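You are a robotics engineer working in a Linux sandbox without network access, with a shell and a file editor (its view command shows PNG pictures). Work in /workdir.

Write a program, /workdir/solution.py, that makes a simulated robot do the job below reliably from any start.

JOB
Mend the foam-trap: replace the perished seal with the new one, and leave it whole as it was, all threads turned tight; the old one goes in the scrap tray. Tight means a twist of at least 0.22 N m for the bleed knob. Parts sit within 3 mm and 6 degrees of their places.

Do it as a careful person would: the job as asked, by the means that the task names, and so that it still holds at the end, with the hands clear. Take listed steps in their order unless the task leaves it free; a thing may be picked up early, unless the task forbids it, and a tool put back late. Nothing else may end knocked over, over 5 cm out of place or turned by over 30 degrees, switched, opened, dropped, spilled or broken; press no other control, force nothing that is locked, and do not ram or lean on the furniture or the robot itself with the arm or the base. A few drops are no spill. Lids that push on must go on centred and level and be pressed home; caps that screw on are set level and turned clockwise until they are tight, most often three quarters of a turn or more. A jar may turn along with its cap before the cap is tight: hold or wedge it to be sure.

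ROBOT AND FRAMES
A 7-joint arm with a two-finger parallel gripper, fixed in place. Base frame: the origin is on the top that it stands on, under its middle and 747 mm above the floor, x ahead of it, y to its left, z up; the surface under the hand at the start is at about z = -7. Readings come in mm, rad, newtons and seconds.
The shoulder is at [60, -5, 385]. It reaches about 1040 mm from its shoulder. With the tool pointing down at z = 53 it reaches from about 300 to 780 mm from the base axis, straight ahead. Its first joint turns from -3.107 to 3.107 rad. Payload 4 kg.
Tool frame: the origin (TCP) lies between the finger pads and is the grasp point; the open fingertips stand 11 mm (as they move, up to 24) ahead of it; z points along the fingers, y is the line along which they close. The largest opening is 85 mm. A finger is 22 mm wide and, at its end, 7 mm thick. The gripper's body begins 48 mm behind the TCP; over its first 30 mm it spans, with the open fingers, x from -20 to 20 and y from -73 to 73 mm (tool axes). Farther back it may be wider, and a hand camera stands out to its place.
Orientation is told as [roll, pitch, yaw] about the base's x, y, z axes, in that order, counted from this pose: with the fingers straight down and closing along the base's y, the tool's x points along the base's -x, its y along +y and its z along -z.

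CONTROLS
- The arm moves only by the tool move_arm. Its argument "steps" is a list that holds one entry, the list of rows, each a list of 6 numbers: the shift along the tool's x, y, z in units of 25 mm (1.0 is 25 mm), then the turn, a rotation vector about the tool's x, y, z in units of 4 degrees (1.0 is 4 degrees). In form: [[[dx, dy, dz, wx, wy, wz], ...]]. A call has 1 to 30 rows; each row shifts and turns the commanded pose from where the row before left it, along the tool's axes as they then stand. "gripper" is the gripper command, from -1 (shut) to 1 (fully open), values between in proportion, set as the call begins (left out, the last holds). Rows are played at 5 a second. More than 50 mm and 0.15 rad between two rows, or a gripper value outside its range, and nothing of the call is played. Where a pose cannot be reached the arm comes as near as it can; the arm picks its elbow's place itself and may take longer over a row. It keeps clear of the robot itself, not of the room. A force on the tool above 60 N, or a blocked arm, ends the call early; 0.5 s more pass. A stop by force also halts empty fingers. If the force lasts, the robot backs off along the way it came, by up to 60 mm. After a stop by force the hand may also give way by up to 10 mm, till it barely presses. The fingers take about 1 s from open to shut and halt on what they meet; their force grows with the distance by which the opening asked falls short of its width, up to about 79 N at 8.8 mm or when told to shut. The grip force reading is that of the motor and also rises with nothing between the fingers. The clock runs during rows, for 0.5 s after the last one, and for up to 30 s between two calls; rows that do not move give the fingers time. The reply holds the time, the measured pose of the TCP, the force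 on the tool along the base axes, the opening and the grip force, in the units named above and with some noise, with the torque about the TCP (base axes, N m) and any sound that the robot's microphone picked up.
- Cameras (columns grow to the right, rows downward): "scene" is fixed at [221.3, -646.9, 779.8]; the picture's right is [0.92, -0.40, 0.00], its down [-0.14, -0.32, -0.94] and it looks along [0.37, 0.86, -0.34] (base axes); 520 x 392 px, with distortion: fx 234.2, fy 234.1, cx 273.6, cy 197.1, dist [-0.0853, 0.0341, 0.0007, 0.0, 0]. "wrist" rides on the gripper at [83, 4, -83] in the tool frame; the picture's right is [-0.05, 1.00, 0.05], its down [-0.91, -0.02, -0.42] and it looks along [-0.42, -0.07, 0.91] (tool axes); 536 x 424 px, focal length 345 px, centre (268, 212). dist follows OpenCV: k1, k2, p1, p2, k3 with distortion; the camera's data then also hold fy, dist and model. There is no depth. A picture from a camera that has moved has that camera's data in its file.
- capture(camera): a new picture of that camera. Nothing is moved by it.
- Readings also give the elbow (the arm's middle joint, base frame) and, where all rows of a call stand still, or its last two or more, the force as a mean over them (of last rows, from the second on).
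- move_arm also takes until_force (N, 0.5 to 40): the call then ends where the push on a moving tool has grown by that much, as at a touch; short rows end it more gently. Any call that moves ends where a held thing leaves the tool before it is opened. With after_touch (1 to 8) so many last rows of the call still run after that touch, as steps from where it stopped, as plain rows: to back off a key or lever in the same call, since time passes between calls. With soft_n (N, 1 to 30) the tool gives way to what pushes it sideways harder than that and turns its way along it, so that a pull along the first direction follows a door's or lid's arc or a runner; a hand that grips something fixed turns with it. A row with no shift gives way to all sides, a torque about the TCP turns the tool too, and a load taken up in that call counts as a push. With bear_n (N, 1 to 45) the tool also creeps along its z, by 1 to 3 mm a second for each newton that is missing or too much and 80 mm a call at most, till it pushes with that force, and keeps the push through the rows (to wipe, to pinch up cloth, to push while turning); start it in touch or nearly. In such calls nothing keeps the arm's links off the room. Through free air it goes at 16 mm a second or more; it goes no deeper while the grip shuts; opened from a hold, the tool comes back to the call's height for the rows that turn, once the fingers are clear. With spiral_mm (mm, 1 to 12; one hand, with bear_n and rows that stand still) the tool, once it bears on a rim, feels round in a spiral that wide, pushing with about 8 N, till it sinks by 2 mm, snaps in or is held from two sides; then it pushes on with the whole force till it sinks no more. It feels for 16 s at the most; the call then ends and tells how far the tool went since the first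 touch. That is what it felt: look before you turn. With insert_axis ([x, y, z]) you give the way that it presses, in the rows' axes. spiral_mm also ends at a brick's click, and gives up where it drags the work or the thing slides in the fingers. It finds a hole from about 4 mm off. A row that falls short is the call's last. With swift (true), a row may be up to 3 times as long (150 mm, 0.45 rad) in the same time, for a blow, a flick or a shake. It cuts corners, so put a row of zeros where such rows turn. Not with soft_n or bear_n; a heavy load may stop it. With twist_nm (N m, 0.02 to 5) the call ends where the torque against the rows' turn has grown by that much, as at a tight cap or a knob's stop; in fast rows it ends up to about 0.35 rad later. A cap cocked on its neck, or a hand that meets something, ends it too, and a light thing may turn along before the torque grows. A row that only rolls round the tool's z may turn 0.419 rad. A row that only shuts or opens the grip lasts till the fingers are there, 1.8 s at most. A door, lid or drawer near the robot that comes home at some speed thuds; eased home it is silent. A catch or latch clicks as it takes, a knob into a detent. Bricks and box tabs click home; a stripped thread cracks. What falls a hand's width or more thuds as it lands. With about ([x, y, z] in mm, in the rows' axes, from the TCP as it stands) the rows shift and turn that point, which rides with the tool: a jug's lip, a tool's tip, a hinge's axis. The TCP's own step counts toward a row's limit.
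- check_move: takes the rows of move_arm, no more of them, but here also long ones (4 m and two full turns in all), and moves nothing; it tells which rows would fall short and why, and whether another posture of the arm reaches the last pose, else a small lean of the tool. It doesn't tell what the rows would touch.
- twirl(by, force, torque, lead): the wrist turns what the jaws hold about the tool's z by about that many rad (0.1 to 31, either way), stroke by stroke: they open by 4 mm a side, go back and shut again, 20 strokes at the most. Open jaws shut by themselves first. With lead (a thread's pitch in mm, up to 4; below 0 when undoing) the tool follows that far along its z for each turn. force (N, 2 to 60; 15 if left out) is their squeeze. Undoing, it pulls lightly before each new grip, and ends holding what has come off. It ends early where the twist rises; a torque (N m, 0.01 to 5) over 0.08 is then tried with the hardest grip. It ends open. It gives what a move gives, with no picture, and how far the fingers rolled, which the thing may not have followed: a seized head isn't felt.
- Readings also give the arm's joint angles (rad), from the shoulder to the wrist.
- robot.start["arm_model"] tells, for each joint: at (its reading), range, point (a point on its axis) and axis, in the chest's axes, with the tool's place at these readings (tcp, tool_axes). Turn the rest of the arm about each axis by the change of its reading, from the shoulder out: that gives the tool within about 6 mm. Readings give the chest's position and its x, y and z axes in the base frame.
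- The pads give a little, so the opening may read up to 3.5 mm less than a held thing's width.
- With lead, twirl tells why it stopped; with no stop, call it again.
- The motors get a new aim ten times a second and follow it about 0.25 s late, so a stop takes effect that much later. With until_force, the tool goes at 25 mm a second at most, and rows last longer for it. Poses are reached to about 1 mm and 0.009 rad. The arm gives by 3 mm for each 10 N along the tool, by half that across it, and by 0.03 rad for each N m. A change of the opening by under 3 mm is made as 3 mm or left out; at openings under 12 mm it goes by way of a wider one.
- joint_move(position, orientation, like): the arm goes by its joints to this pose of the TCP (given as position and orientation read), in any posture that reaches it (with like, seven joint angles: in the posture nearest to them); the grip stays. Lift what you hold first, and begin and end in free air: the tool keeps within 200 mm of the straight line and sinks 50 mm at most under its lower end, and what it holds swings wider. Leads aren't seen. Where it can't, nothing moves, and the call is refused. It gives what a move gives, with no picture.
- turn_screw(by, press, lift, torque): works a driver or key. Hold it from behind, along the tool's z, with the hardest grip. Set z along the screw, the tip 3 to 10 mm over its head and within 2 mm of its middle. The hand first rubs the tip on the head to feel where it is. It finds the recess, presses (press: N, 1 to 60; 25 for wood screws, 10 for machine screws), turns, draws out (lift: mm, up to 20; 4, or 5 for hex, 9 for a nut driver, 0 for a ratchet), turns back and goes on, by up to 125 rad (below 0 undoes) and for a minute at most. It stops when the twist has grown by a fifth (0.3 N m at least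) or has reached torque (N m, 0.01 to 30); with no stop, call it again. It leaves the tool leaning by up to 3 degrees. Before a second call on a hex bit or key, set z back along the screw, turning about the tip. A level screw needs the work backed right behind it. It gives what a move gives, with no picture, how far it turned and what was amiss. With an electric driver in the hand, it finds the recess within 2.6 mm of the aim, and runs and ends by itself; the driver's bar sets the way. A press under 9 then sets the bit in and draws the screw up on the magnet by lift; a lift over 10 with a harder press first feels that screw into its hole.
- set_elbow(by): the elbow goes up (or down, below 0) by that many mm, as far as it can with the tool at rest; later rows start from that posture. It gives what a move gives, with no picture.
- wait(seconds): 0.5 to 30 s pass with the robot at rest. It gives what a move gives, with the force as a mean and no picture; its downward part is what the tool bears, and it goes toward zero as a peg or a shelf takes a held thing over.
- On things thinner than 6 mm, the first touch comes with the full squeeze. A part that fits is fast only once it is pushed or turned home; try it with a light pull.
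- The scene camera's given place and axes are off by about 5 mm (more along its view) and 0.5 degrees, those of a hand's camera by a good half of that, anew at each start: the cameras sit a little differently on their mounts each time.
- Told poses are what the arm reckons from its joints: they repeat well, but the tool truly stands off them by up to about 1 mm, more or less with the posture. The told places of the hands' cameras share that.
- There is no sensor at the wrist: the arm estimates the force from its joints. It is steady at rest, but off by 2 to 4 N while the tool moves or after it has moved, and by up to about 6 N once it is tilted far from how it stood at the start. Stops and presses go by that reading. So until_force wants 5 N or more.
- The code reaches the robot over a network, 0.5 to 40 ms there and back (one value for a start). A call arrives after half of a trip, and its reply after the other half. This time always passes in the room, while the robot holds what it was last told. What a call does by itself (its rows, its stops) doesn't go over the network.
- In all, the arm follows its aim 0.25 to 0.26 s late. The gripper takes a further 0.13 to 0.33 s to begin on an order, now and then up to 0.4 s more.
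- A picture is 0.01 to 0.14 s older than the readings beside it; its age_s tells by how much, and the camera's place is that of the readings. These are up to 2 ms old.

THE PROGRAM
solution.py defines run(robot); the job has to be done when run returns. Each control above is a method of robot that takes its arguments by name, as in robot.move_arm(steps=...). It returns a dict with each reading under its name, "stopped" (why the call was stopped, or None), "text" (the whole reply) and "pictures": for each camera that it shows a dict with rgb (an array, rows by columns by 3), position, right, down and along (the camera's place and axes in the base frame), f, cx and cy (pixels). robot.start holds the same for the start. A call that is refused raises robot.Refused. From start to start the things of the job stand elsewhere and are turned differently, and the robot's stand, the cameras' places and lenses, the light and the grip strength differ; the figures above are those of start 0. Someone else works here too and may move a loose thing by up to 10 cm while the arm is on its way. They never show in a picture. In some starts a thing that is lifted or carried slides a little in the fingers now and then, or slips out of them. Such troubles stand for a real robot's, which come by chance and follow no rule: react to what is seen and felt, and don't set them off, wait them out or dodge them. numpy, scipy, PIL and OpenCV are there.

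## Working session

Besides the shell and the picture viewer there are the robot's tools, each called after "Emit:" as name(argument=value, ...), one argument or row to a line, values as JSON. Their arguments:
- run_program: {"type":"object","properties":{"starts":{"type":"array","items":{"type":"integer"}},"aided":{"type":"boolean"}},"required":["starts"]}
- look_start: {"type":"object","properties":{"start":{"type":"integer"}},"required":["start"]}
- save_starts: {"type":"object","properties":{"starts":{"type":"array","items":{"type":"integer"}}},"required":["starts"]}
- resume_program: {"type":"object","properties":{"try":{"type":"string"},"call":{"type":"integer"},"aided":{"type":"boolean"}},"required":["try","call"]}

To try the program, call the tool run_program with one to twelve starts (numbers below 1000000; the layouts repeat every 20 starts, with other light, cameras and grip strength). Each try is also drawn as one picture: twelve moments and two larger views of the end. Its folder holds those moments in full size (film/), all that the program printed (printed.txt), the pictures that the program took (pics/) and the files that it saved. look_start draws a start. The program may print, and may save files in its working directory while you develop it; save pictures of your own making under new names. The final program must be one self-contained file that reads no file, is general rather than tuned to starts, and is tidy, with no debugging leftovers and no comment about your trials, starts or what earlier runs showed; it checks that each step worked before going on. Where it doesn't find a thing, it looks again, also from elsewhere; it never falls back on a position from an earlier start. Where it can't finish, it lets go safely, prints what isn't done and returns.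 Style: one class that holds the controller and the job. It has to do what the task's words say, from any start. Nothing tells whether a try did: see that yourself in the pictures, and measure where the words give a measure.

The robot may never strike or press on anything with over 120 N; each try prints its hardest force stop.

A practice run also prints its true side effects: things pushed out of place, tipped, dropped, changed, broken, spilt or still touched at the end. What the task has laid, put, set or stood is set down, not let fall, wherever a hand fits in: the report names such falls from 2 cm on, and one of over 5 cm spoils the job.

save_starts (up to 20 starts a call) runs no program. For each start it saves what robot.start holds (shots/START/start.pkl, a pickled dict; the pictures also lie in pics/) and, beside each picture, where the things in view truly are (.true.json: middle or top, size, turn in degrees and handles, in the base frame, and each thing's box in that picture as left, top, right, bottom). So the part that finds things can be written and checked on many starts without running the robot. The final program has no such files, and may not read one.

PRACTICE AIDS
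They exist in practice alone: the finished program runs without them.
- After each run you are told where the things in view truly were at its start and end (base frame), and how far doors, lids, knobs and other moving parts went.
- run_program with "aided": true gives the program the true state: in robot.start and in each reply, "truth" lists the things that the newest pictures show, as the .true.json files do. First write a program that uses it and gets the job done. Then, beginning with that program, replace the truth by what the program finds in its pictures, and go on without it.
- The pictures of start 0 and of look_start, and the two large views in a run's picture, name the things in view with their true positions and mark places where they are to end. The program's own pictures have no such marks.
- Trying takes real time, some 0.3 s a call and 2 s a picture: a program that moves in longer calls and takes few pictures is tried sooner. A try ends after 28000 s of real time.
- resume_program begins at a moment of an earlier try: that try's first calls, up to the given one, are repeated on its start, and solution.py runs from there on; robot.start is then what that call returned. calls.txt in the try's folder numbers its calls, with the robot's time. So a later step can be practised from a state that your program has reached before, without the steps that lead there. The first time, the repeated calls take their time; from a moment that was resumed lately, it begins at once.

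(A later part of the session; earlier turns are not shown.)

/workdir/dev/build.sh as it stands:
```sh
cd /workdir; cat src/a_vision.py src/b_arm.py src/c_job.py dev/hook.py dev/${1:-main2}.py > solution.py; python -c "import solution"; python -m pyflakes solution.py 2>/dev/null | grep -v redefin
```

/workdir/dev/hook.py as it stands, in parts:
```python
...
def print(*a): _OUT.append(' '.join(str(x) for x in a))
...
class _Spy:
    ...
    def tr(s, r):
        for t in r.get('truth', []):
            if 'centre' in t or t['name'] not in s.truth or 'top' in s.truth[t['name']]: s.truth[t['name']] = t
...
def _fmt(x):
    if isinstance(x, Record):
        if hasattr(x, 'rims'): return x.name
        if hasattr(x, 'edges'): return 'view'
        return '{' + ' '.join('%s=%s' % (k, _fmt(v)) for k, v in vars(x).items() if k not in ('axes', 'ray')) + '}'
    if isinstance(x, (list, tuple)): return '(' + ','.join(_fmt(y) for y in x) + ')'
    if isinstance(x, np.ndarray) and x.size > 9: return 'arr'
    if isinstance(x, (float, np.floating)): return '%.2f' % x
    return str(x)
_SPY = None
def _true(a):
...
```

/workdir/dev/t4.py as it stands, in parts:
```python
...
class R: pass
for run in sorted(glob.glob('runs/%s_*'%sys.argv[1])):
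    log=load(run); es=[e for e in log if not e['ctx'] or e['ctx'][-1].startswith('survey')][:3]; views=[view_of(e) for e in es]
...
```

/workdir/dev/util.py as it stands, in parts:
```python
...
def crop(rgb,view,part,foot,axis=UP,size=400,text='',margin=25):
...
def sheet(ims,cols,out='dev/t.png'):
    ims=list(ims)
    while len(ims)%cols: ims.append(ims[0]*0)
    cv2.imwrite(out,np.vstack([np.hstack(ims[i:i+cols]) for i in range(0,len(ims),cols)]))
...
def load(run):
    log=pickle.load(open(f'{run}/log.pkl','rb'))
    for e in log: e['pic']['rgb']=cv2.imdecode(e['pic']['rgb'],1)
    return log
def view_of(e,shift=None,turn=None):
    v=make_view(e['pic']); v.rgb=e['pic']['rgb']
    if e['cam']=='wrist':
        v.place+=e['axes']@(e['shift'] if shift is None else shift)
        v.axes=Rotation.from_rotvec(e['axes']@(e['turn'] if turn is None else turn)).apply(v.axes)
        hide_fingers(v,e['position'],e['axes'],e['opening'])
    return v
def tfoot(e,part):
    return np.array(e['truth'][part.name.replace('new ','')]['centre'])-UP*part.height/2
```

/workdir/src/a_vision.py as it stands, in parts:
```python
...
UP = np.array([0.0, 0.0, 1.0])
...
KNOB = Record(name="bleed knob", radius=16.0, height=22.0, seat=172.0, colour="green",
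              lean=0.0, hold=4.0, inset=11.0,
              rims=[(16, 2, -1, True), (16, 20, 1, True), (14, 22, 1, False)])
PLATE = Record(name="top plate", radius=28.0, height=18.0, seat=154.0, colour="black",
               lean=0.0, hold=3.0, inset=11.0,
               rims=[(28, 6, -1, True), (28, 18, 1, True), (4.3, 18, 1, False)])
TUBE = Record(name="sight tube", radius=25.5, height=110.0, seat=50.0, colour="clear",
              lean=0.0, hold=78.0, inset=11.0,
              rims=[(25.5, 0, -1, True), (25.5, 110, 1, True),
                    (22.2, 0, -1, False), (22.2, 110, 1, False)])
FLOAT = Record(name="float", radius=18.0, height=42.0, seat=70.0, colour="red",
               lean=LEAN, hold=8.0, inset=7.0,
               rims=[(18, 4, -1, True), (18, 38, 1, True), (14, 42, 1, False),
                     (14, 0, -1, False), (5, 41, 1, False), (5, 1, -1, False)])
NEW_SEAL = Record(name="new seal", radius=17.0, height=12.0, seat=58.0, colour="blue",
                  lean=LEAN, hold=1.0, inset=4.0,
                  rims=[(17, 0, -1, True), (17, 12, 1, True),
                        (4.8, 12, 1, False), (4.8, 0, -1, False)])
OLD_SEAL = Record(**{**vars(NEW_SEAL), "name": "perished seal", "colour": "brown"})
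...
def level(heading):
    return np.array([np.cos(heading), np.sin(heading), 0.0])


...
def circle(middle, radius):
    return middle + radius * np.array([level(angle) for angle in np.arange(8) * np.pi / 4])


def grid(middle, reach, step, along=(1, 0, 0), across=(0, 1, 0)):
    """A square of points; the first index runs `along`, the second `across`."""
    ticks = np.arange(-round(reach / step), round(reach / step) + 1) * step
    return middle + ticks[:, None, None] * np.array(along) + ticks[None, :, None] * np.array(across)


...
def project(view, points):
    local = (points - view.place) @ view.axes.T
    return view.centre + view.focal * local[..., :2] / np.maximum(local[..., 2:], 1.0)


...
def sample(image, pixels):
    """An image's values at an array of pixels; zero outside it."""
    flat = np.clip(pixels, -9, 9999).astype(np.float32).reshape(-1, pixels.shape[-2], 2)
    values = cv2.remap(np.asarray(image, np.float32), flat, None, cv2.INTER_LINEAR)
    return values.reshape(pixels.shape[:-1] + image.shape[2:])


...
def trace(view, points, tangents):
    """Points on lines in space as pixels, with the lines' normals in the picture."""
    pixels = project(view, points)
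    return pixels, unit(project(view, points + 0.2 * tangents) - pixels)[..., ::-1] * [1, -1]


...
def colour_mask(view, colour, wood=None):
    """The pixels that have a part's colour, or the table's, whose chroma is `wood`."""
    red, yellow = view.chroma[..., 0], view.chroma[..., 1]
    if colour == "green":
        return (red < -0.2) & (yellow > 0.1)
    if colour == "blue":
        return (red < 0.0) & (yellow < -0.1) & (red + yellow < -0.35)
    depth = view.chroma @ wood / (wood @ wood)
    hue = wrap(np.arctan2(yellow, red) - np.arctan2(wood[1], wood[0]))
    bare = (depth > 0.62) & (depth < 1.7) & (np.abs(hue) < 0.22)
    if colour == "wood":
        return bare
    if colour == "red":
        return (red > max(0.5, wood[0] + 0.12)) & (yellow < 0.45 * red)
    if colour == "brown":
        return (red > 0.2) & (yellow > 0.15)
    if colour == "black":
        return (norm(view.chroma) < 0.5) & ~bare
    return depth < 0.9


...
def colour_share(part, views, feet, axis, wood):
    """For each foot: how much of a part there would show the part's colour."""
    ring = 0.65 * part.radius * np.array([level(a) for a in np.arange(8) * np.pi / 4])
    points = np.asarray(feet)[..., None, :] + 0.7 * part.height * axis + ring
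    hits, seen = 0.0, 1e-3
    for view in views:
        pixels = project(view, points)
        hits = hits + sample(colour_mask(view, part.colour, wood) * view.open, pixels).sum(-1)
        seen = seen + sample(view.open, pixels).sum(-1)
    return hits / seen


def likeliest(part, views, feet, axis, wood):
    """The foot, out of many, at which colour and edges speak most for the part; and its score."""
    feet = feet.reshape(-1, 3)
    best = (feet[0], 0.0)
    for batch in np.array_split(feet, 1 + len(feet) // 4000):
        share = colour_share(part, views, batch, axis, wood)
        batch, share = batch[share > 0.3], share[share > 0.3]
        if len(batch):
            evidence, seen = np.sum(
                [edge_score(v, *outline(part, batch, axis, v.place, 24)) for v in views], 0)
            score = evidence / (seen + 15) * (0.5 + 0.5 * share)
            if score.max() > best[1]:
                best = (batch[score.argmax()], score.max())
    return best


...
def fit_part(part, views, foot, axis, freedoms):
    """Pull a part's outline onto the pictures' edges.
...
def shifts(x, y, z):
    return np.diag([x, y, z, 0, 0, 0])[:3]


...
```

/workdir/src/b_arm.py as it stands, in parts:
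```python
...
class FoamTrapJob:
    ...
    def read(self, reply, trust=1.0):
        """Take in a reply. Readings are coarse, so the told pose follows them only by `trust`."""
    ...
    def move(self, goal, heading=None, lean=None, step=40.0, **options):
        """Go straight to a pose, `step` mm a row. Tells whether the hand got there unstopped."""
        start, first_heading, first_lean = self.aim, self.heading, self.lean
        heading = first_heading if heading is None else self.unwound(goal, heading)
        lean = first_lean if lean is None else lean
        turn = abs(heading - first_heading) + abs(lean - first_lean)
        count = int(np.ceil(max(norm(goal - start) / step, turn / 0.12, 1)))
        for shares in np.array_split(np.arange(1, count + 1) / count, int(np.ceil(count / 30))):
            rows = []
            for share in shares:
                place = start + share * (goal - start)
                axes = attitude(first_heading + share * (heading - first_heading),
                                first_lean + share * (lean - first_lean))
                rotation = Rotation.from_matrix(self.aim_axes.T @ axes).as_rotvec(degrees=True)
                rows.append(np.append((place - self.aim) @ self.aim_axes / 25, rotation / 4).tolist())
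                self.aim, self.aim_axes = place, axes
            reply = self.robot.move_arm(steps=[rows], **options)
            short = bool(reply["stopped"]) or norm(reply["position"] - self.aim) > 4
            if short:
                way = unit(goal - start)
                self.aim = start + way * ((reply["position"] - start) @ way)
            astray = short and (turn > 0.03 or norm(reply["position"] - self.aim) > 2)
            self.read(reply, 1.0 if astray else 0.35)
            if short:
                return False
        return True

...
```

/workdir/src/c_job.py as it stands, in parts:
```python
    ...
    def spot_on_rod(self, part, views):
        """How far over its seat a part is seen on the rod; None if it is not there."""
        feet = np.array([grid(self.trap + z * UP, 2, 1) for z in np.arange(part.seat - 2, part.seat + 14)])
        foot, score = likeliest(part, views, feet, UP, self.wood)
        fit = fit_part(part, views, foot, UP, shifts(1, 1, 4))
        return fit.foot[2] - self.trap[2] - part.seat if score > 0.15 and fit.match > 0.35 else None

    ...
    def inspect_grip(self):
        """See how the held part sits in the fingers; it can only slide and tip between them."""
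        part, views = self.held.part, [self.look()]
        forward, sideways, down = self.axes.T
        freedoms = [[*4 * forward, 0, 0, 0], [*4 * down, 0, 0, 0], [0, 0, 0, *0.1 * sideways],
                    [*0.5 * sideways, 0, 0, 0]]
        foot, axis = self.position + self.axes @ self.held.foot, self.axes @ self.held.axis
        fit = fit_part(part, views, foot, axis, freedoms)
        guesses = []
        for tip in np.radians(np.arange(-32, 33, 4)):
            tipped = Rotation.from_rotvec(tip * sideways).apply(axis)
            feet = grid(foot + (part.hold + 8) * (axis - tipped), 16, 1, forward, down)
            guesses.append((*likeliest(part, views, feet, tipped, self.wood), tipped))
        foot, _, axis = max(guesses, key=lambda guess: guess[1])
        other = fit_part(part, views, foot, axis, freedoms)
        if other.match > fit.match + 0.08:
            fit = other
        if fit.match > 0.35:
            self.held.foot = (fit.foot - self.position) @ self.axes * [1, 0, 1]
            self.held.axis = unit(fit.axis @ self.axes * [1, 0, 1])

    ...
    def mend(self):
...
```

View /workdir/dev/t.png

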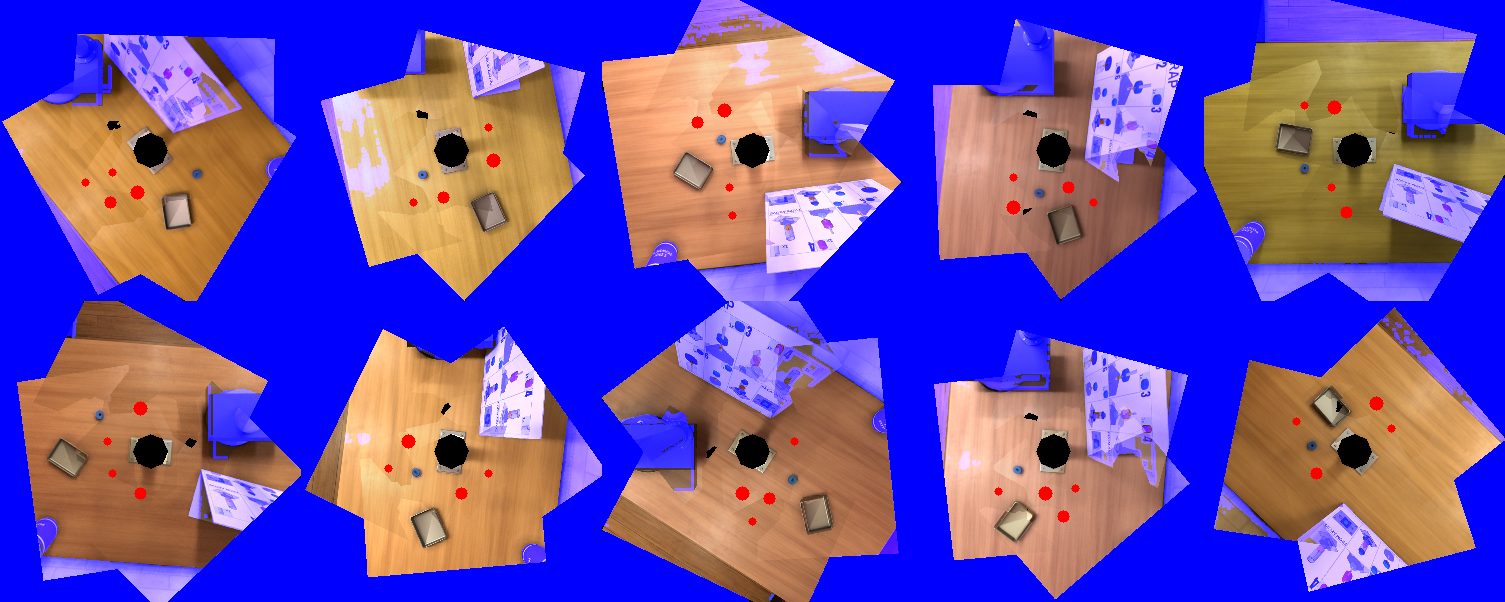

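Emit:
run_program(
  starts=[24],
  aided=true,
)

```text
start 24: the program crashed; ended at 378 s after 103 calls; force stops 0; side effects: none; picture: runs/011_start24/film.png
truly, at the start (base frame, mm): seal middle [92.0, -435.0, 5.0], turned -178.0 degrees; float middle [135.0, -311.0, 90.0], turned -84.0 degrees; sight tube middle [135.0, -311.0, 104.0], turned -84.0 degrees; top plate middle [135.0, -311.0, 162.0], turned -84.0 degrees; bleed knob middle [135.0, -311.0, 182.0], turned -84.0 degrees; scrap tray top [214.0, -545.0, 3.0], turned -121.0 degrees; leaflet middle [372.0, -40.0, 132.0], turned -82.0 degrees; scrap tray middle [214.0, -545.0, 12.0], turned -121.0 degrees
truly, at the end (base frame, mm): seal middle [92.0, -435.0, 5.0], turned -178.0 degrees; float middle [135.0, -311.0, 90.0], turned -84.0 degrees; sight tube middle [26.0, -531.0, 54.0], turned -101.0 degrees; top plate middle [-25.0, -421.0, 8.0], turned -132.0 degrees; bleed knob middle [285.0, -402.0, 10.0], turned -148.0 degrees; perished seal middle [135.0, -311.0, 63.0], turned -84.0 degrees; scrap tray top [214.0, -545.0, 3.0], turned -121.0 degrees; scrap tray middle [214.0, -545.0, 12.0], turned -121.0 degrees; line powder tin middle [542.0, -654.0, 65.0], turned -91.0 degrees
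The sight tube: it did not stay where it was put; trying again.
END real 391 s, pics 30 trap [ 135.04 -310.6    -1.17] [-2.75 -0.52  1.92] [ 0.9  -6.66  0.33]
Traceback (most recent call last):
  File "solution.py", line 944, in transfer
    put(part)
    ~~~^^^^^^
  File "solution.py", line 1016, in g
    try: r = f(*a, **k)
             ~^^^^^^^^^
  File "solution.py", line 870, in park
    self.set_down(part, foot, heading)
    ~~~~~~~~~~~~~^^^^^^^^^^^^^^^^^^^^^
  File "solution.py", line 1016, in g
    try: r = f(*a, **k)
             ~^^^^^^^^^
  File "solution.py", line 863, in set_down
    raise InterruptedError("it did not stay where it was put")
InterruptedError: it did not stay where it was put

During handling of the above exception, another exception occurred:

Traceback (most recent call last):
  File "solution.py", line 1031, in run
    _main(job)
    ~~~~~^^^^^
  File "solution.py", line 1038, in _main
    job.mend()
    ~~~~~~~~^^
  File "solution.py", line 1016, in g
    try: r = f(*a, **k)
             ~^^^^^^^^^
  File "solution.py", line 960, in mend
    self.transfer(part, self.park)
    ~~~~~~~~~~~~~^^^^^^^^^^^^^^^^^
  File "solution.py", line 1016, in g
    try: r = f(*a, **k)
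             ~^^^^^^^^^
  File "solution.py", line 951, in transfer
    self.search(part)
    ~~~~~~~~~~~^^^^^^
  File "solution.py", line 1016, in g
    try: r = f(*a, **k)
             ~^^^^^^^^^
  File "solution.py", line 686, in search
    raise RuntimeError(f"the {part.name} is lost")
RuntimeError: the sight tube is lost
```

```bash
cd /workdir; sed -n '/@3[0-9] survey/,$p' runs/011_start24/trace.txt | sed -e 's/ q \[[^]]*\]//' -e 's/move_arm //' -e 's/axis=\[0. 0. 1.\] //' -e 's/stopped in row/row/' -e 's/: the force on the tool changed.*//' | cut -c1-200
```

```text
  @33 survey () -> None 
      @33 best_heading (bleed knob) -> -1.33  TRUE [ 135. -311.  171.] tilt 0
    #34 62.2 [-14.4, -318.9, 399.8] F [1.3, 2.7, -1.0] Mz 0.29 w 54.3 0.0  
    #35 67.3 [135.0, -311.5, 400.0] F [-1.5, 2.7, 0.3] Mz 0.09 w 54.3 0.1  
    #36 69.0 [134.5, -310.4, 231.3] F [0.3, 1.6, 0.4] Mz 0.17 w 54.3 0.0  
          @37 likeliest (bleed knob) -> ([ 135.04 -311.6   172.83],0.44)  TRUE [ 135. -311.  171.] tilt 0
          @37 fit_part (bleed knob) -> {foot=[ 135.18 -311.73  173.23] match=0.62}  TRUE [ 135. -311.  171.] tilt 0
        @37 spot_on_rod (bleed knob) -> 2.40  TRUE [ 135. -311.  171.] tilt 0
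    #38 70.2 [135.0, -309.5, 200.6] F [-0.8, 0.8, -0.1] Mz 0.19 w 54.3 0.0  
    #39 twirl 137.1 [135.5, -310.6, 204.3] F [-0.3, 1.9, -0.5] Mz -0.05 w 47.2 0.0  EX {'fingers rolled': -13.439, 'strokes': 5}
          @40 likeliest (bleed knob) -> ([ 135.04 -310.6   173.83],0.45)  TRUE [ 135. -311.  174.] tilt 0
          @40 fit_part (bleed knob) -> {foot=[ 134.97 -310.48  174.18] match=0.61}  TRUE [ 135. -311.  174.] tilt 0
        @40 spot_on_rod (bleed knob) -> 3.35  TRUE [ 135. -311.  174.] tilt 0
    #41 141.2 [135.9, -311.0, 202.6] F [0.3, 2.0, -0.8] Mz 0.14 w 47.2 0.1  
    #42 145.1 [135.5, -311.4, 201.6] F [-0.5, 0.8, -0.5] Mz 0.17 w 47.2 0.1  
    #43 twirl 212.2 [135.1, -310.9, 204.8] F [-2.2, 1.0, -1.5] Mz 0.01 w 47.2 0.1  EX {'fingers rolled': -13.439, 'strokes': 5}
          @44 likeliest (bleed knob) -> ([ 137.04 -311.6   173.83],0.41)  TRUE [ 135. -311.  177.] tilt 0
          @44 fit_part (bleed knob) -> {foot=[ 135.63 -310.62  176.21] match=0.63}  TRUE [ 135. -311.  177.] tilt 0
        @44 spot_on_rod (bleed knob) -> 5.38  TRUE [ 135. -311.  177.] tilt 0
    #45 216.2 [135.2, -310.7, 204.9] F [-1.0, 1.4, -0.3] Mz -0.03 w 47.2 0.1  
    #46 220.1 [135.4, -311.0, 204.6] F [-0.9, 2.0, -0.2] Mz 0.07 w 47.2 0.1  
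    #47 twirl 284.5 [135.8, -310.2, 212.5] F [0.2, 2.5, -1.8] Mz 0.06 w 32.0 74.6 STOP it has come off its thread and is still held EX {'fingers rolled': -13.439, 'strokes': 5}
        @ HELD {part=bleed knob foot=[-0.06 -0.   27.58] axis=[ 0.  0. -1.]} lean 0.1 base [ 135.82 -310.15  184.92]  TRUE [ 135. -311.  177.] tilt 0
        @47 note_grip (bleed knob) -> None  TRUE [ 135. -311.  177.] tilt 0
      @47 unscrew (-1.33) -> None 
    #48 285.4 [135.5, -310.4, 231.4] F [-0.1, 1.6, -2.0] Mz 0.01 w 32.0 74.6  
    @48 take_off (bleed knob) -> None  TRUE [ 135. -311.  177.] tilt 0
      @48 free_spot () -> [ 285.04 -400.6    -1.17] 
      @48 best_heading (bleed knob) -> -1.06  TRUE [ 135. -311.  177.] tilt 0
    #49 289.2 [211.3, -355.4, 230.5] F [-1.8, 1.1, -2.3] Mz 0.12 w 32.0 74.5  
    #50 292.9 [284.9, -401.1, 231.3] F [-0.3, 2.6, -2.8] Mz 0.0 w 32.0 74.7  
    #51 294.5 [285.1, -401.1, 60.8] F [-0.6, 1.1, -0.4] Mz 0.19 w 32.0 74.3  
        @52 fit_part (bleed knob) -> {foot=[ 284.36 -400.36   32.46] axis=[ 0.02 -0.02  1.  ] match=0.55}  TRUE [ 285. -402.   33.] tilt 0
        @52 fit_part (bleed knob) -> {foot=[ 282.77 -397.34   29.76] axis=[ 0.04 -0.06  1.  ] match=0.55}  TRUE [ 285. -402.   33.] tilt 0
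      @ HELD {part=bleed knob foot=[-1.01  0.   28.34] axis=[ 0.03  0.   -1.  ]} lean 1.6 base [ 284.55 -400.24   32.46]  TRUE [ 285. -402.   33.] tilt 0
      @52 inspect_grip () -> None 
    #53 295.8 [284.7, -400.9, 39.4] F [0.1, 1.1, -2.1] Mz 0.22 w 32.0 74.4  
    #54 298.1 [285.0, -400.6, 27.4] F [-0.4, -0.7, -0.3] Mz 0.22 w 32.0 74.5 STOP row 8
    #55 299.4 [285.0, -400.6, 27.4] F [-0.3, -0.9, -0.2] Mz 0.23 w 54.3 0.1  
    #56 300.6 [284.3, -400.4, 67.7] F [-0.4, 1.8, -1.6] Mz -0.14 w 54.3 0.1  
        @56 let_go () -> None 
          @57 likeliest (bleed knob) -> ([ 285.04 -400.6    -1.17],0.39)  TRUE [ 285. -402.   -1.] tilt 0
          @57 fit_part (bleed knob) -> {foot=[ 285.34 -400.91   -1.07] match=0.54}  TRUE [ 285. -402.   -1.] tilt 0
        @57 spot (bleed knob,30) -> True  TRUE [ 285. -402.   -1.] tilt 0
      @57 set_down (bleed knob,-1.06) -> None  TRUE [ 285. -402.   -1.] tilt 0
    @57 park (bleed knob) -> None  TRUE [ 285. -402.   -1.] tilt 0
  @57 transfer (bleed knob,<bound method _traced.<locals>.g of <<run_path>.FoamTrapJob object at 0x7f029a8f0ad0>>) -> None  TRUE [ 285. -402.   -1.] tilt 0
      @57 best_heading (top plate) -> -1.33  TRUE [ 135. -311.  153.] tilt 0
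    #58 302.0 [284.3, -400.4, 67.5] F [-0.9, 2.3, -1.6] Mz -0.11 w 78.4 0.0  
    #59 303.7 [284.6, -400.1, 227.7] F [-1.8, 1.6, -2.5] Mz 0.05 w 78.4 0.2  
    #60 305.2 [134.7, -309.9, 227.1] F [-0.2, 3.1, -0.6] Mz 0.19 w 78.4 0.0  
    #61 307.9 [135.0, -310.3, 175.1] F [-0.5, 0.7, -0.4] Mz 0.21 w 78.4 0.1  
    #62 310.0 [135.0, -310.4, 175.3] F [-0.2, 1.0, 0.0] Mz 0.21 w 55.6 43.2  
        @ HELD {part=top plate foot=[ 0.06 -0.   22.7 ] axis=[ 0.  0. -1.]} lean 0.1 base [ 134.87 -310.56  152.6 ]  TRUE [ 135. -311.  153.] tilt 0
        @62 note_grip (top plate) -> None  TRUE [ 135. -311.  153.] tilt 0
      @62 grip (top plate,-1.33) -> None  TRUE [ 135. -311.  153.] tilt 0
    #63 311.7 [134.5, -309.9, 225.1] F [-1.2, 2.5, -2.4] Mz -0.18 w 55.6 42.8  
    @63 take_off (top plate) -> None  TRUE [ 135. -311.  153.] tilt 0
      @63 free_spot () -> [ -24.96 -420.6    -1.17] 
      @63 best_heading (top plate) -> -2.17  TRUE [ 135. -311.  153.] tilt 0
    #64 313.7 [-25.9, -420.3, 224.8] F [0.2, 0.0, -1.7] Mz 0.16 w 55.6 43.3  
    #65 315.4 [-25.1, -418.5, 55.6] F [-0.4, 1.8, -1.0] Mz 0.13 w 55.6 42.9  
        @66 fit_part (top plate) -> {foot=[ -25.17 -418.9    34.07] axis=[-0. -0.  1.] match=0.92}  TRUE [ -25. -419.   34.] tilt 1
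        @66 fit_part (top plate) -> {foot=[ -25.19 -418.94   34.11] axis=[-0. -0.  1.] match=0.92}  TRUE [ -25. -419.   34.] tilt 1
      @ HELD {part=top plate foot=[ 0.37 -0.   21.53] axis=[ 0.  0. -1.]} lean 0.3 base [ -25.28 -418.83   34.07]  TRUE [ -25. -419.   34.] tilt 1
      @66 inspect_grip () -> None 
    #67 316.9 [-24.8, -420.0, 32.6] F [-1.8, 0.4, 0.0] Mz 0.22 w 55.6 43.0  
    #68 319.1 [-25.0, -420.5, 21.5] F [-0.2, 1.8, 0.5] Mz 0.25 w 55.6 43.2 STOP row 8
    #69 320.5 [-25.0, -420.5, 21.5] F [-0.2, 1.6, -0.1] Mz 0.24 w 78.0 0.1  
    #70 321.6 [-24.4, -419.5, 58.4] F [-0.8, 1.0, -1.6] Mz -0.05 w 78.0 0.0  
        @70 let_go () -> None 
          @71 likeliest (top plate) -> ([ -24.96 -420.6    -1.17],0.55)  TRUE [ -25. -421.   -1.] tilt 0
          @71 fit_part (top plate) -> {foot=[ -25.3  -420.63   -0.99] match=0.90}  TRUE [ -25. -421.   -1.] tilt 0
        @71 spot (top plate,30) -> True  TRUE [ -25. -421.   -1.] tilt 0
      @71 set_down (top plate,-2.17) -> None  TRUE [ -25. -421.   -1.] tilt 0
    @71 park (top plate) -> None  TRUE [ -25. -421.   -1.] tilt 0
  @71 transfer (top plate,<bound method _traced.<locals>.g of <<run_path>.FoamTrapJob object at 0x7f029a8f0ad0>>) -> None  TRUE [ -25. -421.   -1.] tilt 0
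      @71 best_heading (sight tube) -> -1.33  TRUE [ 135. -311.   49.] tilt 0
    #72 322.9 [-24.4, -419.6, 58.2] F [-0.4, 1.3, -1.2] Mz -0.06 w 73.2 0.2  
    #73 324.6 [-24.5, -420.7, 229.3] F [-1.1, 2.4, -1.0] Mz 0.03 w 73.2 0.1  
    #74 326.7 [135.6, -309.7, 228.1] F [-0.8, 1.2, -1.4] Mz 0.19 w 73.2 0.1  
    #75 330.6 [135.1, -310.1, 146.5] F [-0.6, 1.1, -2.0] Mz 0.3 w 73.2 0.1  
    #76 332.7 [134.9, -310.1, 146.9] F [-0.1, 1.7, 0.2] Mz 0.24 w 50.4 42.0  
        @ HELD {part=sight tube foot=[ 0.5   0.   98.49] axis=[-0.  0. -1.]} lean -0.2 base [ 135.14 -310.25   48.41]  TRUE [ 135. -311.   49.] tilt 0
        @76 note_grip (sight tube) -> None  TRUE [ 135. -311.   49.] tilt 0
      @76 grip (sight tube,-1.33) -> None  TRUE [ 135. -311.   49.] tilt 0
    #77 336.4 [134.5, -311.0, 302.2] F [-1.2, 2.0, -2.9] Mz 0.02 w 50.4 42.2  
    @77 take_off (sight tube) -> None  TRUE [ 135. -311.   49.] tilt 0
      @77 free_spot () -> [  25.04 -530.6    -1.17] 
      @77 best_heading (sight tube) -> -1.64  TRUE [ 135. -311.   49.] tilt 0
    #78 338.5 [24.8, -530.5, 302.1] F [-1.2, 1.2, -1.5] Mz 0.01 w 50.4 43.1  
    #79 340.2 [25.5, -530.8, 132.9] F [-0.7, 3.2, -2.9] Mz 0.26 w 50.4 42.2  
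        @80 fit_part (sight tube) -> {foot=[  25.2  -531.56   36.5 ] axis=[-0. -0.  1.] match=0.71}  TRUE [  25. -532.   36.] tilt 0
        @80 fit_part (sight tube) -> {foot=[  25.21 -535.42   46.41] axis=[0.01 0.14 0.99] match=0.37}  TRUE [  25. -532.   36.] tilt 0
      @ HELD {part=sight tube foot=[ 1.26  0.   96.4 ] axis=[-0. -0. -1.]} lean -0.1 base [  25.45 -531.57   36.5 ]  TRUE [  25. -532.   36.] tilt 0
      @80 inspect_grip () -> None 
    #81 341.6 [25.5, -529.6, 107.4] F [1.0, 1.0, -0.2] Mz 0.11 w 50.4 42.4  
    #82 343.9 [25.5, -530.1, 96.7] F [-1.3, 0.8, -0.8] Mz 0.13 w 50.4 42.6 STOP row 8
    #83 345.2 [25.4, -530.1, 96.8] F [-0.8, 0.6, -1.6] Mz 0.13 w 73.6 0.2  
    #84 346.6 [24.7, -529.6, 150.6] F [-1.0, 2.3, -2.1] Mz 0.02 w 73.6 0.0  
        @84 let_go () -> None 
          @85 likeliest (sight tube) -> ([  25.04 -525.8    -1.17],0.11)  TRUE [  26. -531.   -1.] tilt 0
          @85 fit_part (sight tube) -> {foot=[  24.46 -526.08   -1.24] match=0.38}  TRUE [  26. -531.   -1.] tilt 0
        @85 spot (sight tube,30) -> False  TRUE [  26. -531.   -1.] tilt 0
The sight tube: it did not stay where it was put; trying again.
    #86 347.4 [24.6, -529.6, 150.7] F [-0.6, 2.1, -1.8] Mz 0.06 w 73.6 0.0  
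    #87 349.1 [24.6, -529.0, 320.4] F [-0.2, 1.4, -0.3] Mz -0.07 w 73.6 0.0  
    #88 354.0 [173.2, -514.3, 400.2] F [-1.9, -1.2, -1.7] Mz 0.14 w 73.6 0.2  
    #90 358.0 [15.0, -680.1, 400.0] F [-0.5, 0.5, -0.7] Mz -0.01 w 73.6 0.2  
    #92 362.0 [-120.1, -493.9, 399.5] F [-0.6, 1.7, -1.9] Mz 0.22 w 73.6 0.0  
        @93 likeliest (sight tube) -> ([ -24.96 -420.6    -1.17],0.25)  TRUE [  26. -531.   -1.] tilt 0
        @93 fit_part (sight tube) -> {foot=[ -26.81 -420.92   -1.16] match=0.28}  TRUE [  26. -531.   -1.] tilt 0
      @93 spot (sight tube,480) -> False  TRUE [  26. -531.   -1.] tilt 0
        @93 likeliest (sight tube) -> ([ 133.04 -310.6    58.83],0.09)  TRUE [  26. -531.   -1.] tilt 0
        @93 fit_part (sight tube) -> {foot=[ 132.21 -310.65   60.45] match=0.19}  TRUE [  26. -531.   -1.] tilt 0
      @93 spot_on_rod (sight tube) -> None  TRUE [  26. -531.   -1.] tilt 0
    #94 366.7 [-279.8, -403.1, 399.5] F [-1.3, 3.5, -1.2] Mz 0.27 w 73.6 0.1  
    #96 369.7 [-223.7, -635.4, 400.4] F [-0.2, 3.6, -1.7] Mz 0.32 w 73.6 0.0  
    #98 372.5 [9.8, -757.3, 401.2] F [-0.5, 2.0, -0.8] Mz 0.14 w 73.6 0.0  
    #100 375.3 [258.4, -666.7, 400.9] F [-1.0, -0.1, -1.8] Mz 0.01 w 73.6 0.0  
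    #102 378.1 [342.9, -443.7, 401.1] F [-1.7, -0.6, -2.2] Mz 0.09 w 73.6 0.1  
        @103 likeliest (sight tube) -> ([ 362.54 -170.6    -1.17],0.21)  TRUE [  26. -531.   -1.] tilt 0
        @103 fit_part (sight tube) -> {foot=[ 363.28 -169.79   -1.17] match=0.23}  TRUE [  26. -531.   -1.] tilt 0
      @103 spot (sight tube,480) -> False  TRUE [  26. -531.   -1.] tilt 0
        @103 likeliest (sight tube) -> ([ 134.04 -308.6    61.83],0.07)  TRUE [  26. -531.   -1.] tilt 0
        @103 fit_part (sight tube) -> {foot=[ 134.02 -308.53   62.55] match=0.17}  TRUE [  26. -531.   -1.] tilt 0
      @103 spot_on_rod (sight tube) -> None  TRUE [  26. -531.   -1.] tilt 0
```

```bash
cd /workdir; cat > dev/t5.py <<'E'
from util import *
log=load(sys.argv[1]); ims=[]
for a in sys.argv[3:]:
    n,p=a.split(':'); e=[e for e in log if e['n']==int(n)][0]; v=view_of(e); part={'k':KNOB,'p':PLATE,'t':TUBE,'f':FLOAT,'n':NEW_SEAL,'o':OLD_SEAL}[p]
    ims.append(crop(v.rgb,v,part,tfoot(e,part),text=a+' share %.2f'%colour_share(part,[v],tfoot(e,part)[None],UP,e['wood'])[0],margin=12))
sheet(ims,int(sys.argv[2]))
E
python dev/t5.py runs/011_start24 4 85:t 89:t 91:t 93:t 37:k 40:k 52:k 57:k
```

```text
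(no output)
```

View /workdir/dev/t.png

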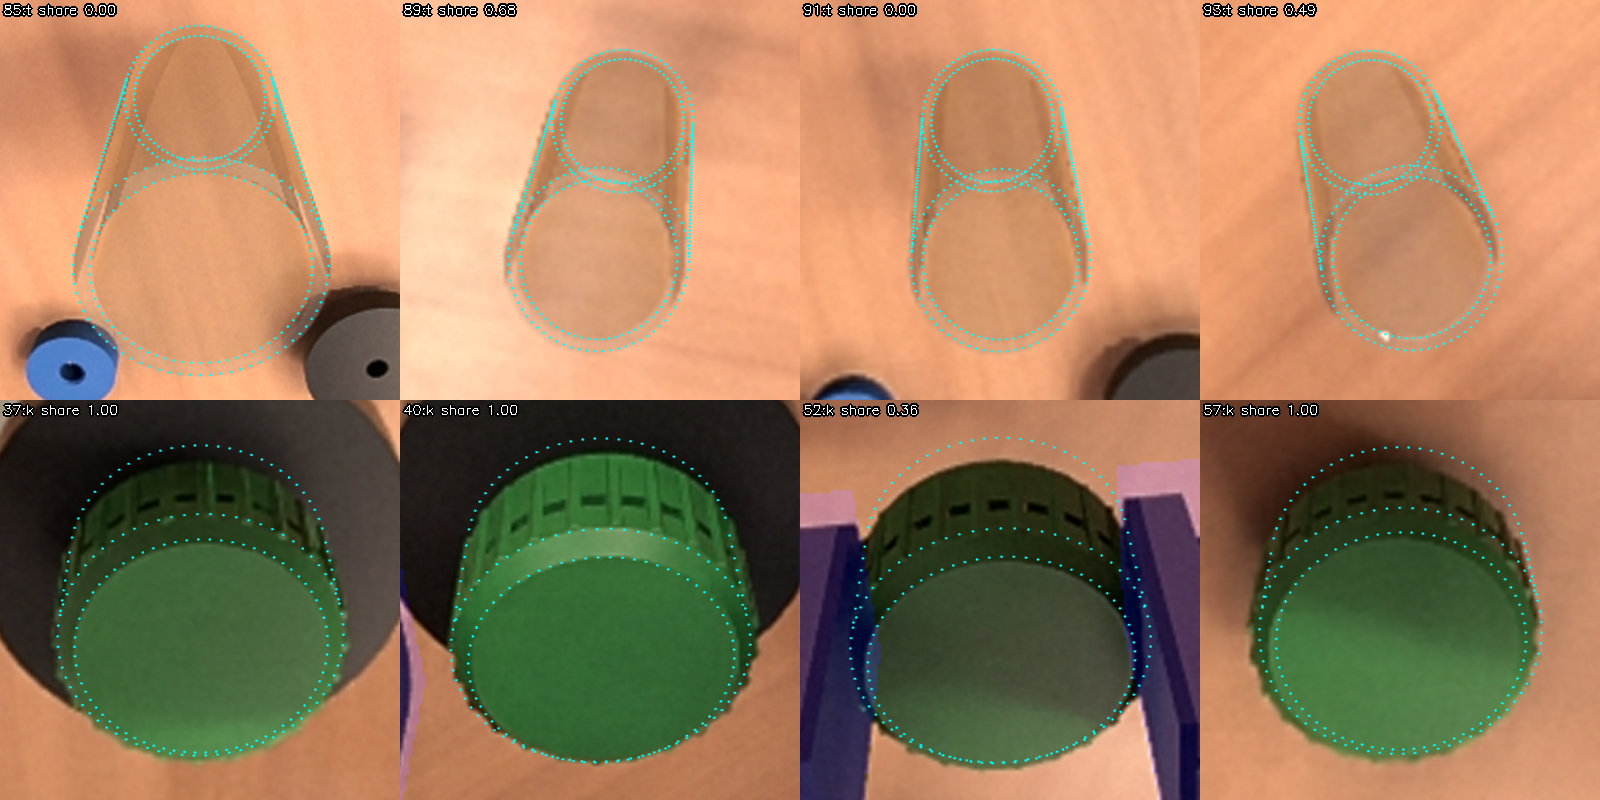

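```bash
cd /workdir; cat > dev/t6.py <<'E'
from util import *
import collections
for run in sorted(sum([glob.glob('runs/%s_*'%a) for a in sys.argv[1:]],[])):
    log=load(run); out=collections.defaultdict(list)
    for e in log:
        if e['cam']!='wrist': continue
        v=view_of(e)
        for k,p in (('k',KNOB),('p',PLATE),('n',NEW_SEAL)):
            if p.name.replace('new ','') not in e['truth']: continue
            px=project(v,circle(tfoot(e,p)+p.height*UP,p.radius*(0.85 if k=='p' else 0.65)))
            ok=sample(v.open,px)>0.9
            if ok.sum()>=7: out[k].append(np.median(sample(v.chroma,px)[ok],0))
    print(run[5:],' '.join('%s %s..%s'%(k,np.percentile(x,8,0),np.percentile(x,92,0)) for k,x in out.items()))
E
python dev/t6.py 010 011
python - <<'E'
import sys; sys.path.insert(0,'dev')
from util import *
log=load('runs/011_start24')
for ns in ([37],[40],[44],[52],[57]):
  e=[e for e in log if e['n'] in ns][0]; v=view_of(e); o=[]
  for r,h,h2,r3 in ((16,2,20,14),(16,4.5,20,14),(15.7,4,20,14),(15.7,4,19.7,13.7),(15.5,3,20,14),(16,4,19.5,14)):
    KNOB.rims=[(r,h,-1,True),(r,h2,1,True),(r3,22,1,False)]
    f=fit_part(KNOB,[v],tfoot(e,KNOB),UP,shifts(3,3,3)); o.append('%s %.2f'%((f.foot-tfoot(e,KNOB)).round(1),f.match))
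  print(ns,*o)
E
```

```text
010_start21 k [-0.71  0.43]..[-0.31  0.6 ] p [0.11 0.04]..[0.18 0.1 ] n [-0.37 -0.51]..[-0.15 -0.42]
010_start22 k [-0.73  0.25]..[-0.28  0.43] p [0.11 0.02]..[0.14 0.2 ] n [-0.35 -0.53]..[-0.27 -0.5 ]
010_start24 k [-0.63  0.4 ]..[-0.28  0.63] p [0.07 0.06]..[0.11 0.1 ] n [-0.39 -0.41]..[-0.31 -0.13]
010_start25 n [-0.28 -0.53]..[-0.22 -0.48] k [-0.77  0.36]..[-0.29  0.56] p [0.09 0.16]..[0.15 0.3 ]
010_start26 n [-0.32 -0.53]..[-0.27 -0.48] k [-0.74  0.43]..[-0.37  0.6 ] p [0.03 0.14]..[0.05 0.2 ]
010_start28 k [-0.7   0.48]..[-0.34  0.7 ] p [0.08 0.14]..[0.11 0.29] n [-0.35 -0.41]..[-0.25 -0.38]
010_start30 k [-0.77  0.52]..[-0.43  0.68] p [0.05 0.15]..[0.11 0.21] n [-0.37 -0.44]..[-0.31 -0.4 ]
010_start32 k [-0.83  0.59]..[-0.32  1.02] p [0.09 0.19]..[0.13 0.23] n [-0.6 -0.3]..[-0.49 -0.28]
010_start35 k [-0.77  0.46]..[-0.29  0.75] p [0.12 0.14]..[0.16 0.28] n [-0.39 -0.39]..[-0.31 -0.37]
010_start39 k [-0.77  0.46]..[-0.38  0.65] p [0.03 0.09]..[0.08 0.13] n [-0.55 -0.39]..[-0.48 -0.37]
011_start24 k [-0.62  0.39]..[-0.28  0.62] p [0.08 0.06]..[0.12 0.1 ] n [-0.44 -0.42]..[-0.32 -0.38]
[37] [ 0.2 -0.6  2. ] 0.64 [ 0.2 -0.5  1.9] 0.73 [ 0.2 -0.8  2.4] 0.68 [ 0.4 -1.8  4. ] 0.65 [ 0.2 -0.9  2.7] 0.56 [ 0.2 -0.6  2.2] 0.68
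[40] [-0.   0.5  0.2] 0.61 [0.  0.5 0.1] 0.71 [-0.4  0.7  0.7] 0.64 [-1.2  1.2  1.9] 0.63 [-0.5  0.8  1. ] 0.51 [-0.   0.5  0.4] 0.65
[44] [ 0.1  0.7 -0.2] 0.66 [ 0.3  0.6 -0.4] 0.76 [-0.3  0.9  0.5] 0.68 [-1.   1.3  1.4] 0.69 [-0.6  1.   0.9] 0.49 [0.2 0.6 0.1] 0.70
[52] [ 0.4 -0.2  1.2] 0.60 [ 0.3 -0.2  1.1] 0.59 [ 0.5 -0.6  1.7] 0.59 [ 1.1 -1.7  3.1] 0.62 [ 0.6 -0.8  2. ] 0.55 [ 0.5 -0.6  1.8] 0.61
[57] [0.7 0.3 1.4] 0.62 [0.6 0.6 1.1] 0.71 [ 0.9 -0.1  2.5] 0.65 [ 1.2 -0.7  3.7] 0.68 [ 1.  -0.3  3.1] 0.59 [0.7 0.3 1.9] 0.72
```

```bash
cd /workdir; python - <<'E'
v=open('src/a_vision.py').read()
v=v.replace("rims=[(16, 2, -1, True), (16, 20, 1, True), (14, 22, 1, False)]","rims=[(16.2, 4.5, -1, True), (16.2, 20, 1, True), (14.1, 22, 1, False)]")
v=v.replace("return (red < -0.2) & (yellow > 0.1)","return (red < -0.15) & (yellow > 0.1)")
v=v.replace("    return depth < 0.9\n","    return (depth > 0.45) & (np.abs(hue) < 0.45)\n")
v=v.replace("def likeliest(part, views, feet, axis, wood):","def likeliest(part, views, feet, axis, wood, least_share=0.3):")
v=v.replace("batch[share > 0.3], share[share > 0.3]","batch[share >= least_share], share[share >= least_share]")
v=v.replace('''    ring = 0.65 * part.radius * np.array([level(a) for a in np.arange(8) * np.pi / 4])
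    points = np.asarray(feet)[..., None, :] + 0.7 * part.height * axis + ring
''','''    points = circle(np.asarray(feet)[..., None, :] + 0.7 * part.height * axis, 0.65 * part.radius)
''')
open('src/a_vision.py','w').write(v)
s=open('src/c_job.py').read()
s=s.replace('''        feet = np.array([grid(self.trap + z * UP, 2, 1) for z in np.arange(part.seat - 2, part.seat + 14)])
        foot, score = likeliest(part, views, feet, UP, self.wood)
        fit = fit_part(part, views, foot, UP, shifts(1, 1, 4))
''','''        feet = self.trap + np.outer(part.seat + np.arange(-3, 14, 0.5), UP)
        foot, score = likeliest(part, views, feet, UP, self.wood, 0.0)
        fit = fit_part(part, views, foot, UP, shifts(0.3, 0.3, 4))
''').replace("if score > 0.15 and fit.match > 0.35 else None","if fit.match > 0.35 else None").replace("foot, score = likeliest(part, views, feet, UP, self.wood, 0.0)","foot, _ = likeliest(part, views, feet, UP, self.wood, 0.0)")
s=s.replace("feet, tipped, self.wood), tipped","feet, tipped, self.wood, 0.0), tipped")
open('src/c_job.py','w').write(s)
h=open('dev/hook.py').read()
h=h.replace("    return str(x)\n","    if callable(x): return ''\n    return str(x)\n")
open('dev/hook.py','w').write(h)
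E
cat > dev/main2.py <<'E'
def _main(job):
    try: job.mend()
    except RuntimeError as e: print('FAILED', e)
E
cat > dev/tr.sh <<'E'
# usage: tr.sh run from to  (call numbers)
awk -v a=$2 -v b=$3 '{ if (match($0,/[#@][0-9]+/)) n=substr($0,RSTART+1,RLENGTH-1)+0; if (n>=a && n<=b) print }' $1/trace.txt | grep -v -e '-> None' -e best_heading -e free_spot | sed -e 's/^ *//' -e 's/ q \[[^]]*\]//' -e 's/move_arm //' -e 's/axis=\[0. 0. 1.\] //' -e 's/stopped in row/row/' -e 's/: the force on the tool changed.*//' -e 's/Mz [-0-9.]* //' -e 's/  */ /g' -e 's/, /,/g' | cut -c1-220
E
sh dev/build.sh; python - <<'E'
import sys; sys.path.insert(0,'dev')
from util import *
log=load('runs/011_start24')
for ns,reach,step in (([85],120,1.2),([89,91,93],480,2.5),([95,97,99,101,103],480,2.5)):
  es=[e for e in log if e['n'] in ns]; vs=[view_of(e) for e in es]; e=es[0]
  for p in (TUBE,PLATE,KNOB):
    t0=time.time(); f,s=likeliest(p,vs,grid(tfoot(e,p)+[20.5,20.5,0],reach,step),UP,e['wood']); fit=fit_part(p,vs,f,UP,shifts(4,4,.3)); print(p.name,f-tfoot(e,p),s,fit.foot-tfoot(e,p),fit.match,time.time()-t0)
E
```

```text
sight tube [0.1 0.1 0. ] 0.29913842331495066 [-0.37  0.05  0.11] 0.7124352331606217 0.7968482971191406
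top plate [0.1 1.3 0. ] 0.49743034009982456 [-0.42  1.03  0.  ] 0.8345864661654135 0.2337663173675537
bleed knob [-99.5 -99.5   0. ] 0.0 [-99.72 -99.1    0.01] 0.15 0.025700807571411133
sight tube [0.5 0.5 0. ] 0.30396724348650855 [0.29 0.74 0.04] 0.5738137082601055 7.9648566246032715
top plate [0.5 0.5 0. ] 0.5276530899373671 [-0.21  0.75  0.07] 0.7417582417582418 1.6281297206878662
bleed knob [0.5 0.5 0. ] 0.5653848355653478 [ 0.57  0.82 -0.  ] 0.635 0.22244763374328613
sight tube [0.5 0.5 0. ] 0.29264328044791627 [ 0.92 -0.55  0.02] 0.4738219895287958 14.429534912109375
top plate [0.5 0.5 0. ] 0.365697009794926 [ 0.24 -0.07 -0.  ] 0.7580645161290323 3.6778833866119385
bleed knob [0.5 0.5 0. ] 0.5665505806051239 [0.16 1.78 0.06] 0.5844594594594594 0.35205936431884766
```

Emit:
run_program(
  starts=[24,21],
  aided=true,
)

```text
start 24: the program ran to its end; ended at 712 s after 271 calls; force stops 0; side effects: fob seal old on the floor; picture: runs/012_start24/film.png
truly, at the start (base frame, mm): seal middle [92.0, -435.0, 5.0], turned -178.0 degrees; float middle [135.0, -311.0, 90.0], turned -84.0 degrees; sight tube middle [135.0, -311.0, 104.0], turned -84.0 degrees; top plate middle [135.0, -311.0, 162.0], turned -84.0 degrees; bleed knob middle [135.0, -311.0, 182.0], turned -84.0 degrees; scrap tray top [214.0, -545.0, 3.0], turned -121.0 degrees; leaflet middle [372.0, -40.0, 132.0], turned -82.0 degrees; scrap tray middle [214.0, -545.0, 12.0], turned -121.0 degrees
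truly, at the end (base frame, mm): seal middle [92.0, -435.0, 5.0], turned -178.0 degrees; float middle [487.0, -414.0, 20.0], turned -84.0 degrees; sight tube middle [25.0, -531.0, 54.0], turned -101.0 degrees; top plate middle [-23.0, -423.0, 8.0], turned -132.0 degrees; bleed knob middle [287.0, -403.0, 10.0], turned -148.0 degrees; scrap tray top [214.0, -545.0, 3.0], turned -121.0 degrees; line powder tin middle [542.0, -654.0, 65.0], turned -91.0 degrees; scrap tray middle [214.0, -545.0, 12.0], turned -121.0 degrees; leaflet middle [372.0, -40.0, 132.0], turned -82.0 degrees; tap grease tin middle [559.0, -841.0, 20.0], turned -69.0 degrees
The bleed knob: it found no footing; trying again.
The bleed knob: it found no footing; trying again.
The perished seal: it left the fingers; trying again.
FAILED the perished seal could not be reached
END real 776 s, pics 82 trap [ 134.97 -310.58   -1.17] [-2.85 -0.63  2.04] [ 1.02 -5.89 -0.95]

start 21: the program ran to its end; ended at 824 s after 407 calls; force stops 0; side effects: none; picture: runs/012_start21/film.png
truly, at the start (base frame, mm): seal middle [390.0, 554.0, 2.0], turned -82.0 degrees; float middle [297.0, 369.0, 87.0], turned 39.0 degrees; sight tube middle [297.0, 369.0, 101.0], turned 39.0 degrees; top plate middle [297.0, 369.0, 159.0], turned 39.0 degrees; bleed knob middle [297.0, 369.0, 180.0], turned 90.0 degrees; scrap tray top [535.0, 475.0, 0.0], turned 9.0 degrees
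truly, at the end (base frame, mm): seal middle [297.0, 369.0, 60.0], turned -66.0 degrees; float middle [439.0, 119.0, 17.0], turned -47.0 degrees; sight tube middle [508.0, 210.0, 51.0], turned 7.0 degrees; top plate middle [466.0, 319.0, 5.0], turned -60.0 degrees; bleed knob middle [388.0, 221.0, 7.0], turned -9.0 degrees; perished seal middle [534.0, 475.0, 6.0], turned -19.0 degrees; scrap tray top [535.0, 475.0, 0.0], turned 9.0 degrees
knob: it found no footing; trying again.
The bleed knob: it found no footing; trying again.
The new seal: it is not seen on its seat; trying again.
The new seal: it is not seen on its seat; trying again.
The new seal: it is not seen on its seat; trying again.
The new seal: it does not go down to its seat; trying again.
The new seal: it did not stay where it was put; trying again.
The new seal: it is not seen on its seat; trying again.
The new seal: it is not seen on its seat; trying again.
The new seal: it is not seen on its seat; trying again.
FAILED the new seal could not be put in its place
END real 844 s, pics 92 trap [297.51 367.97  -4.24] [-1.61 -1.   -4.1 ] [ 2.14 -6.28  0.87]
```

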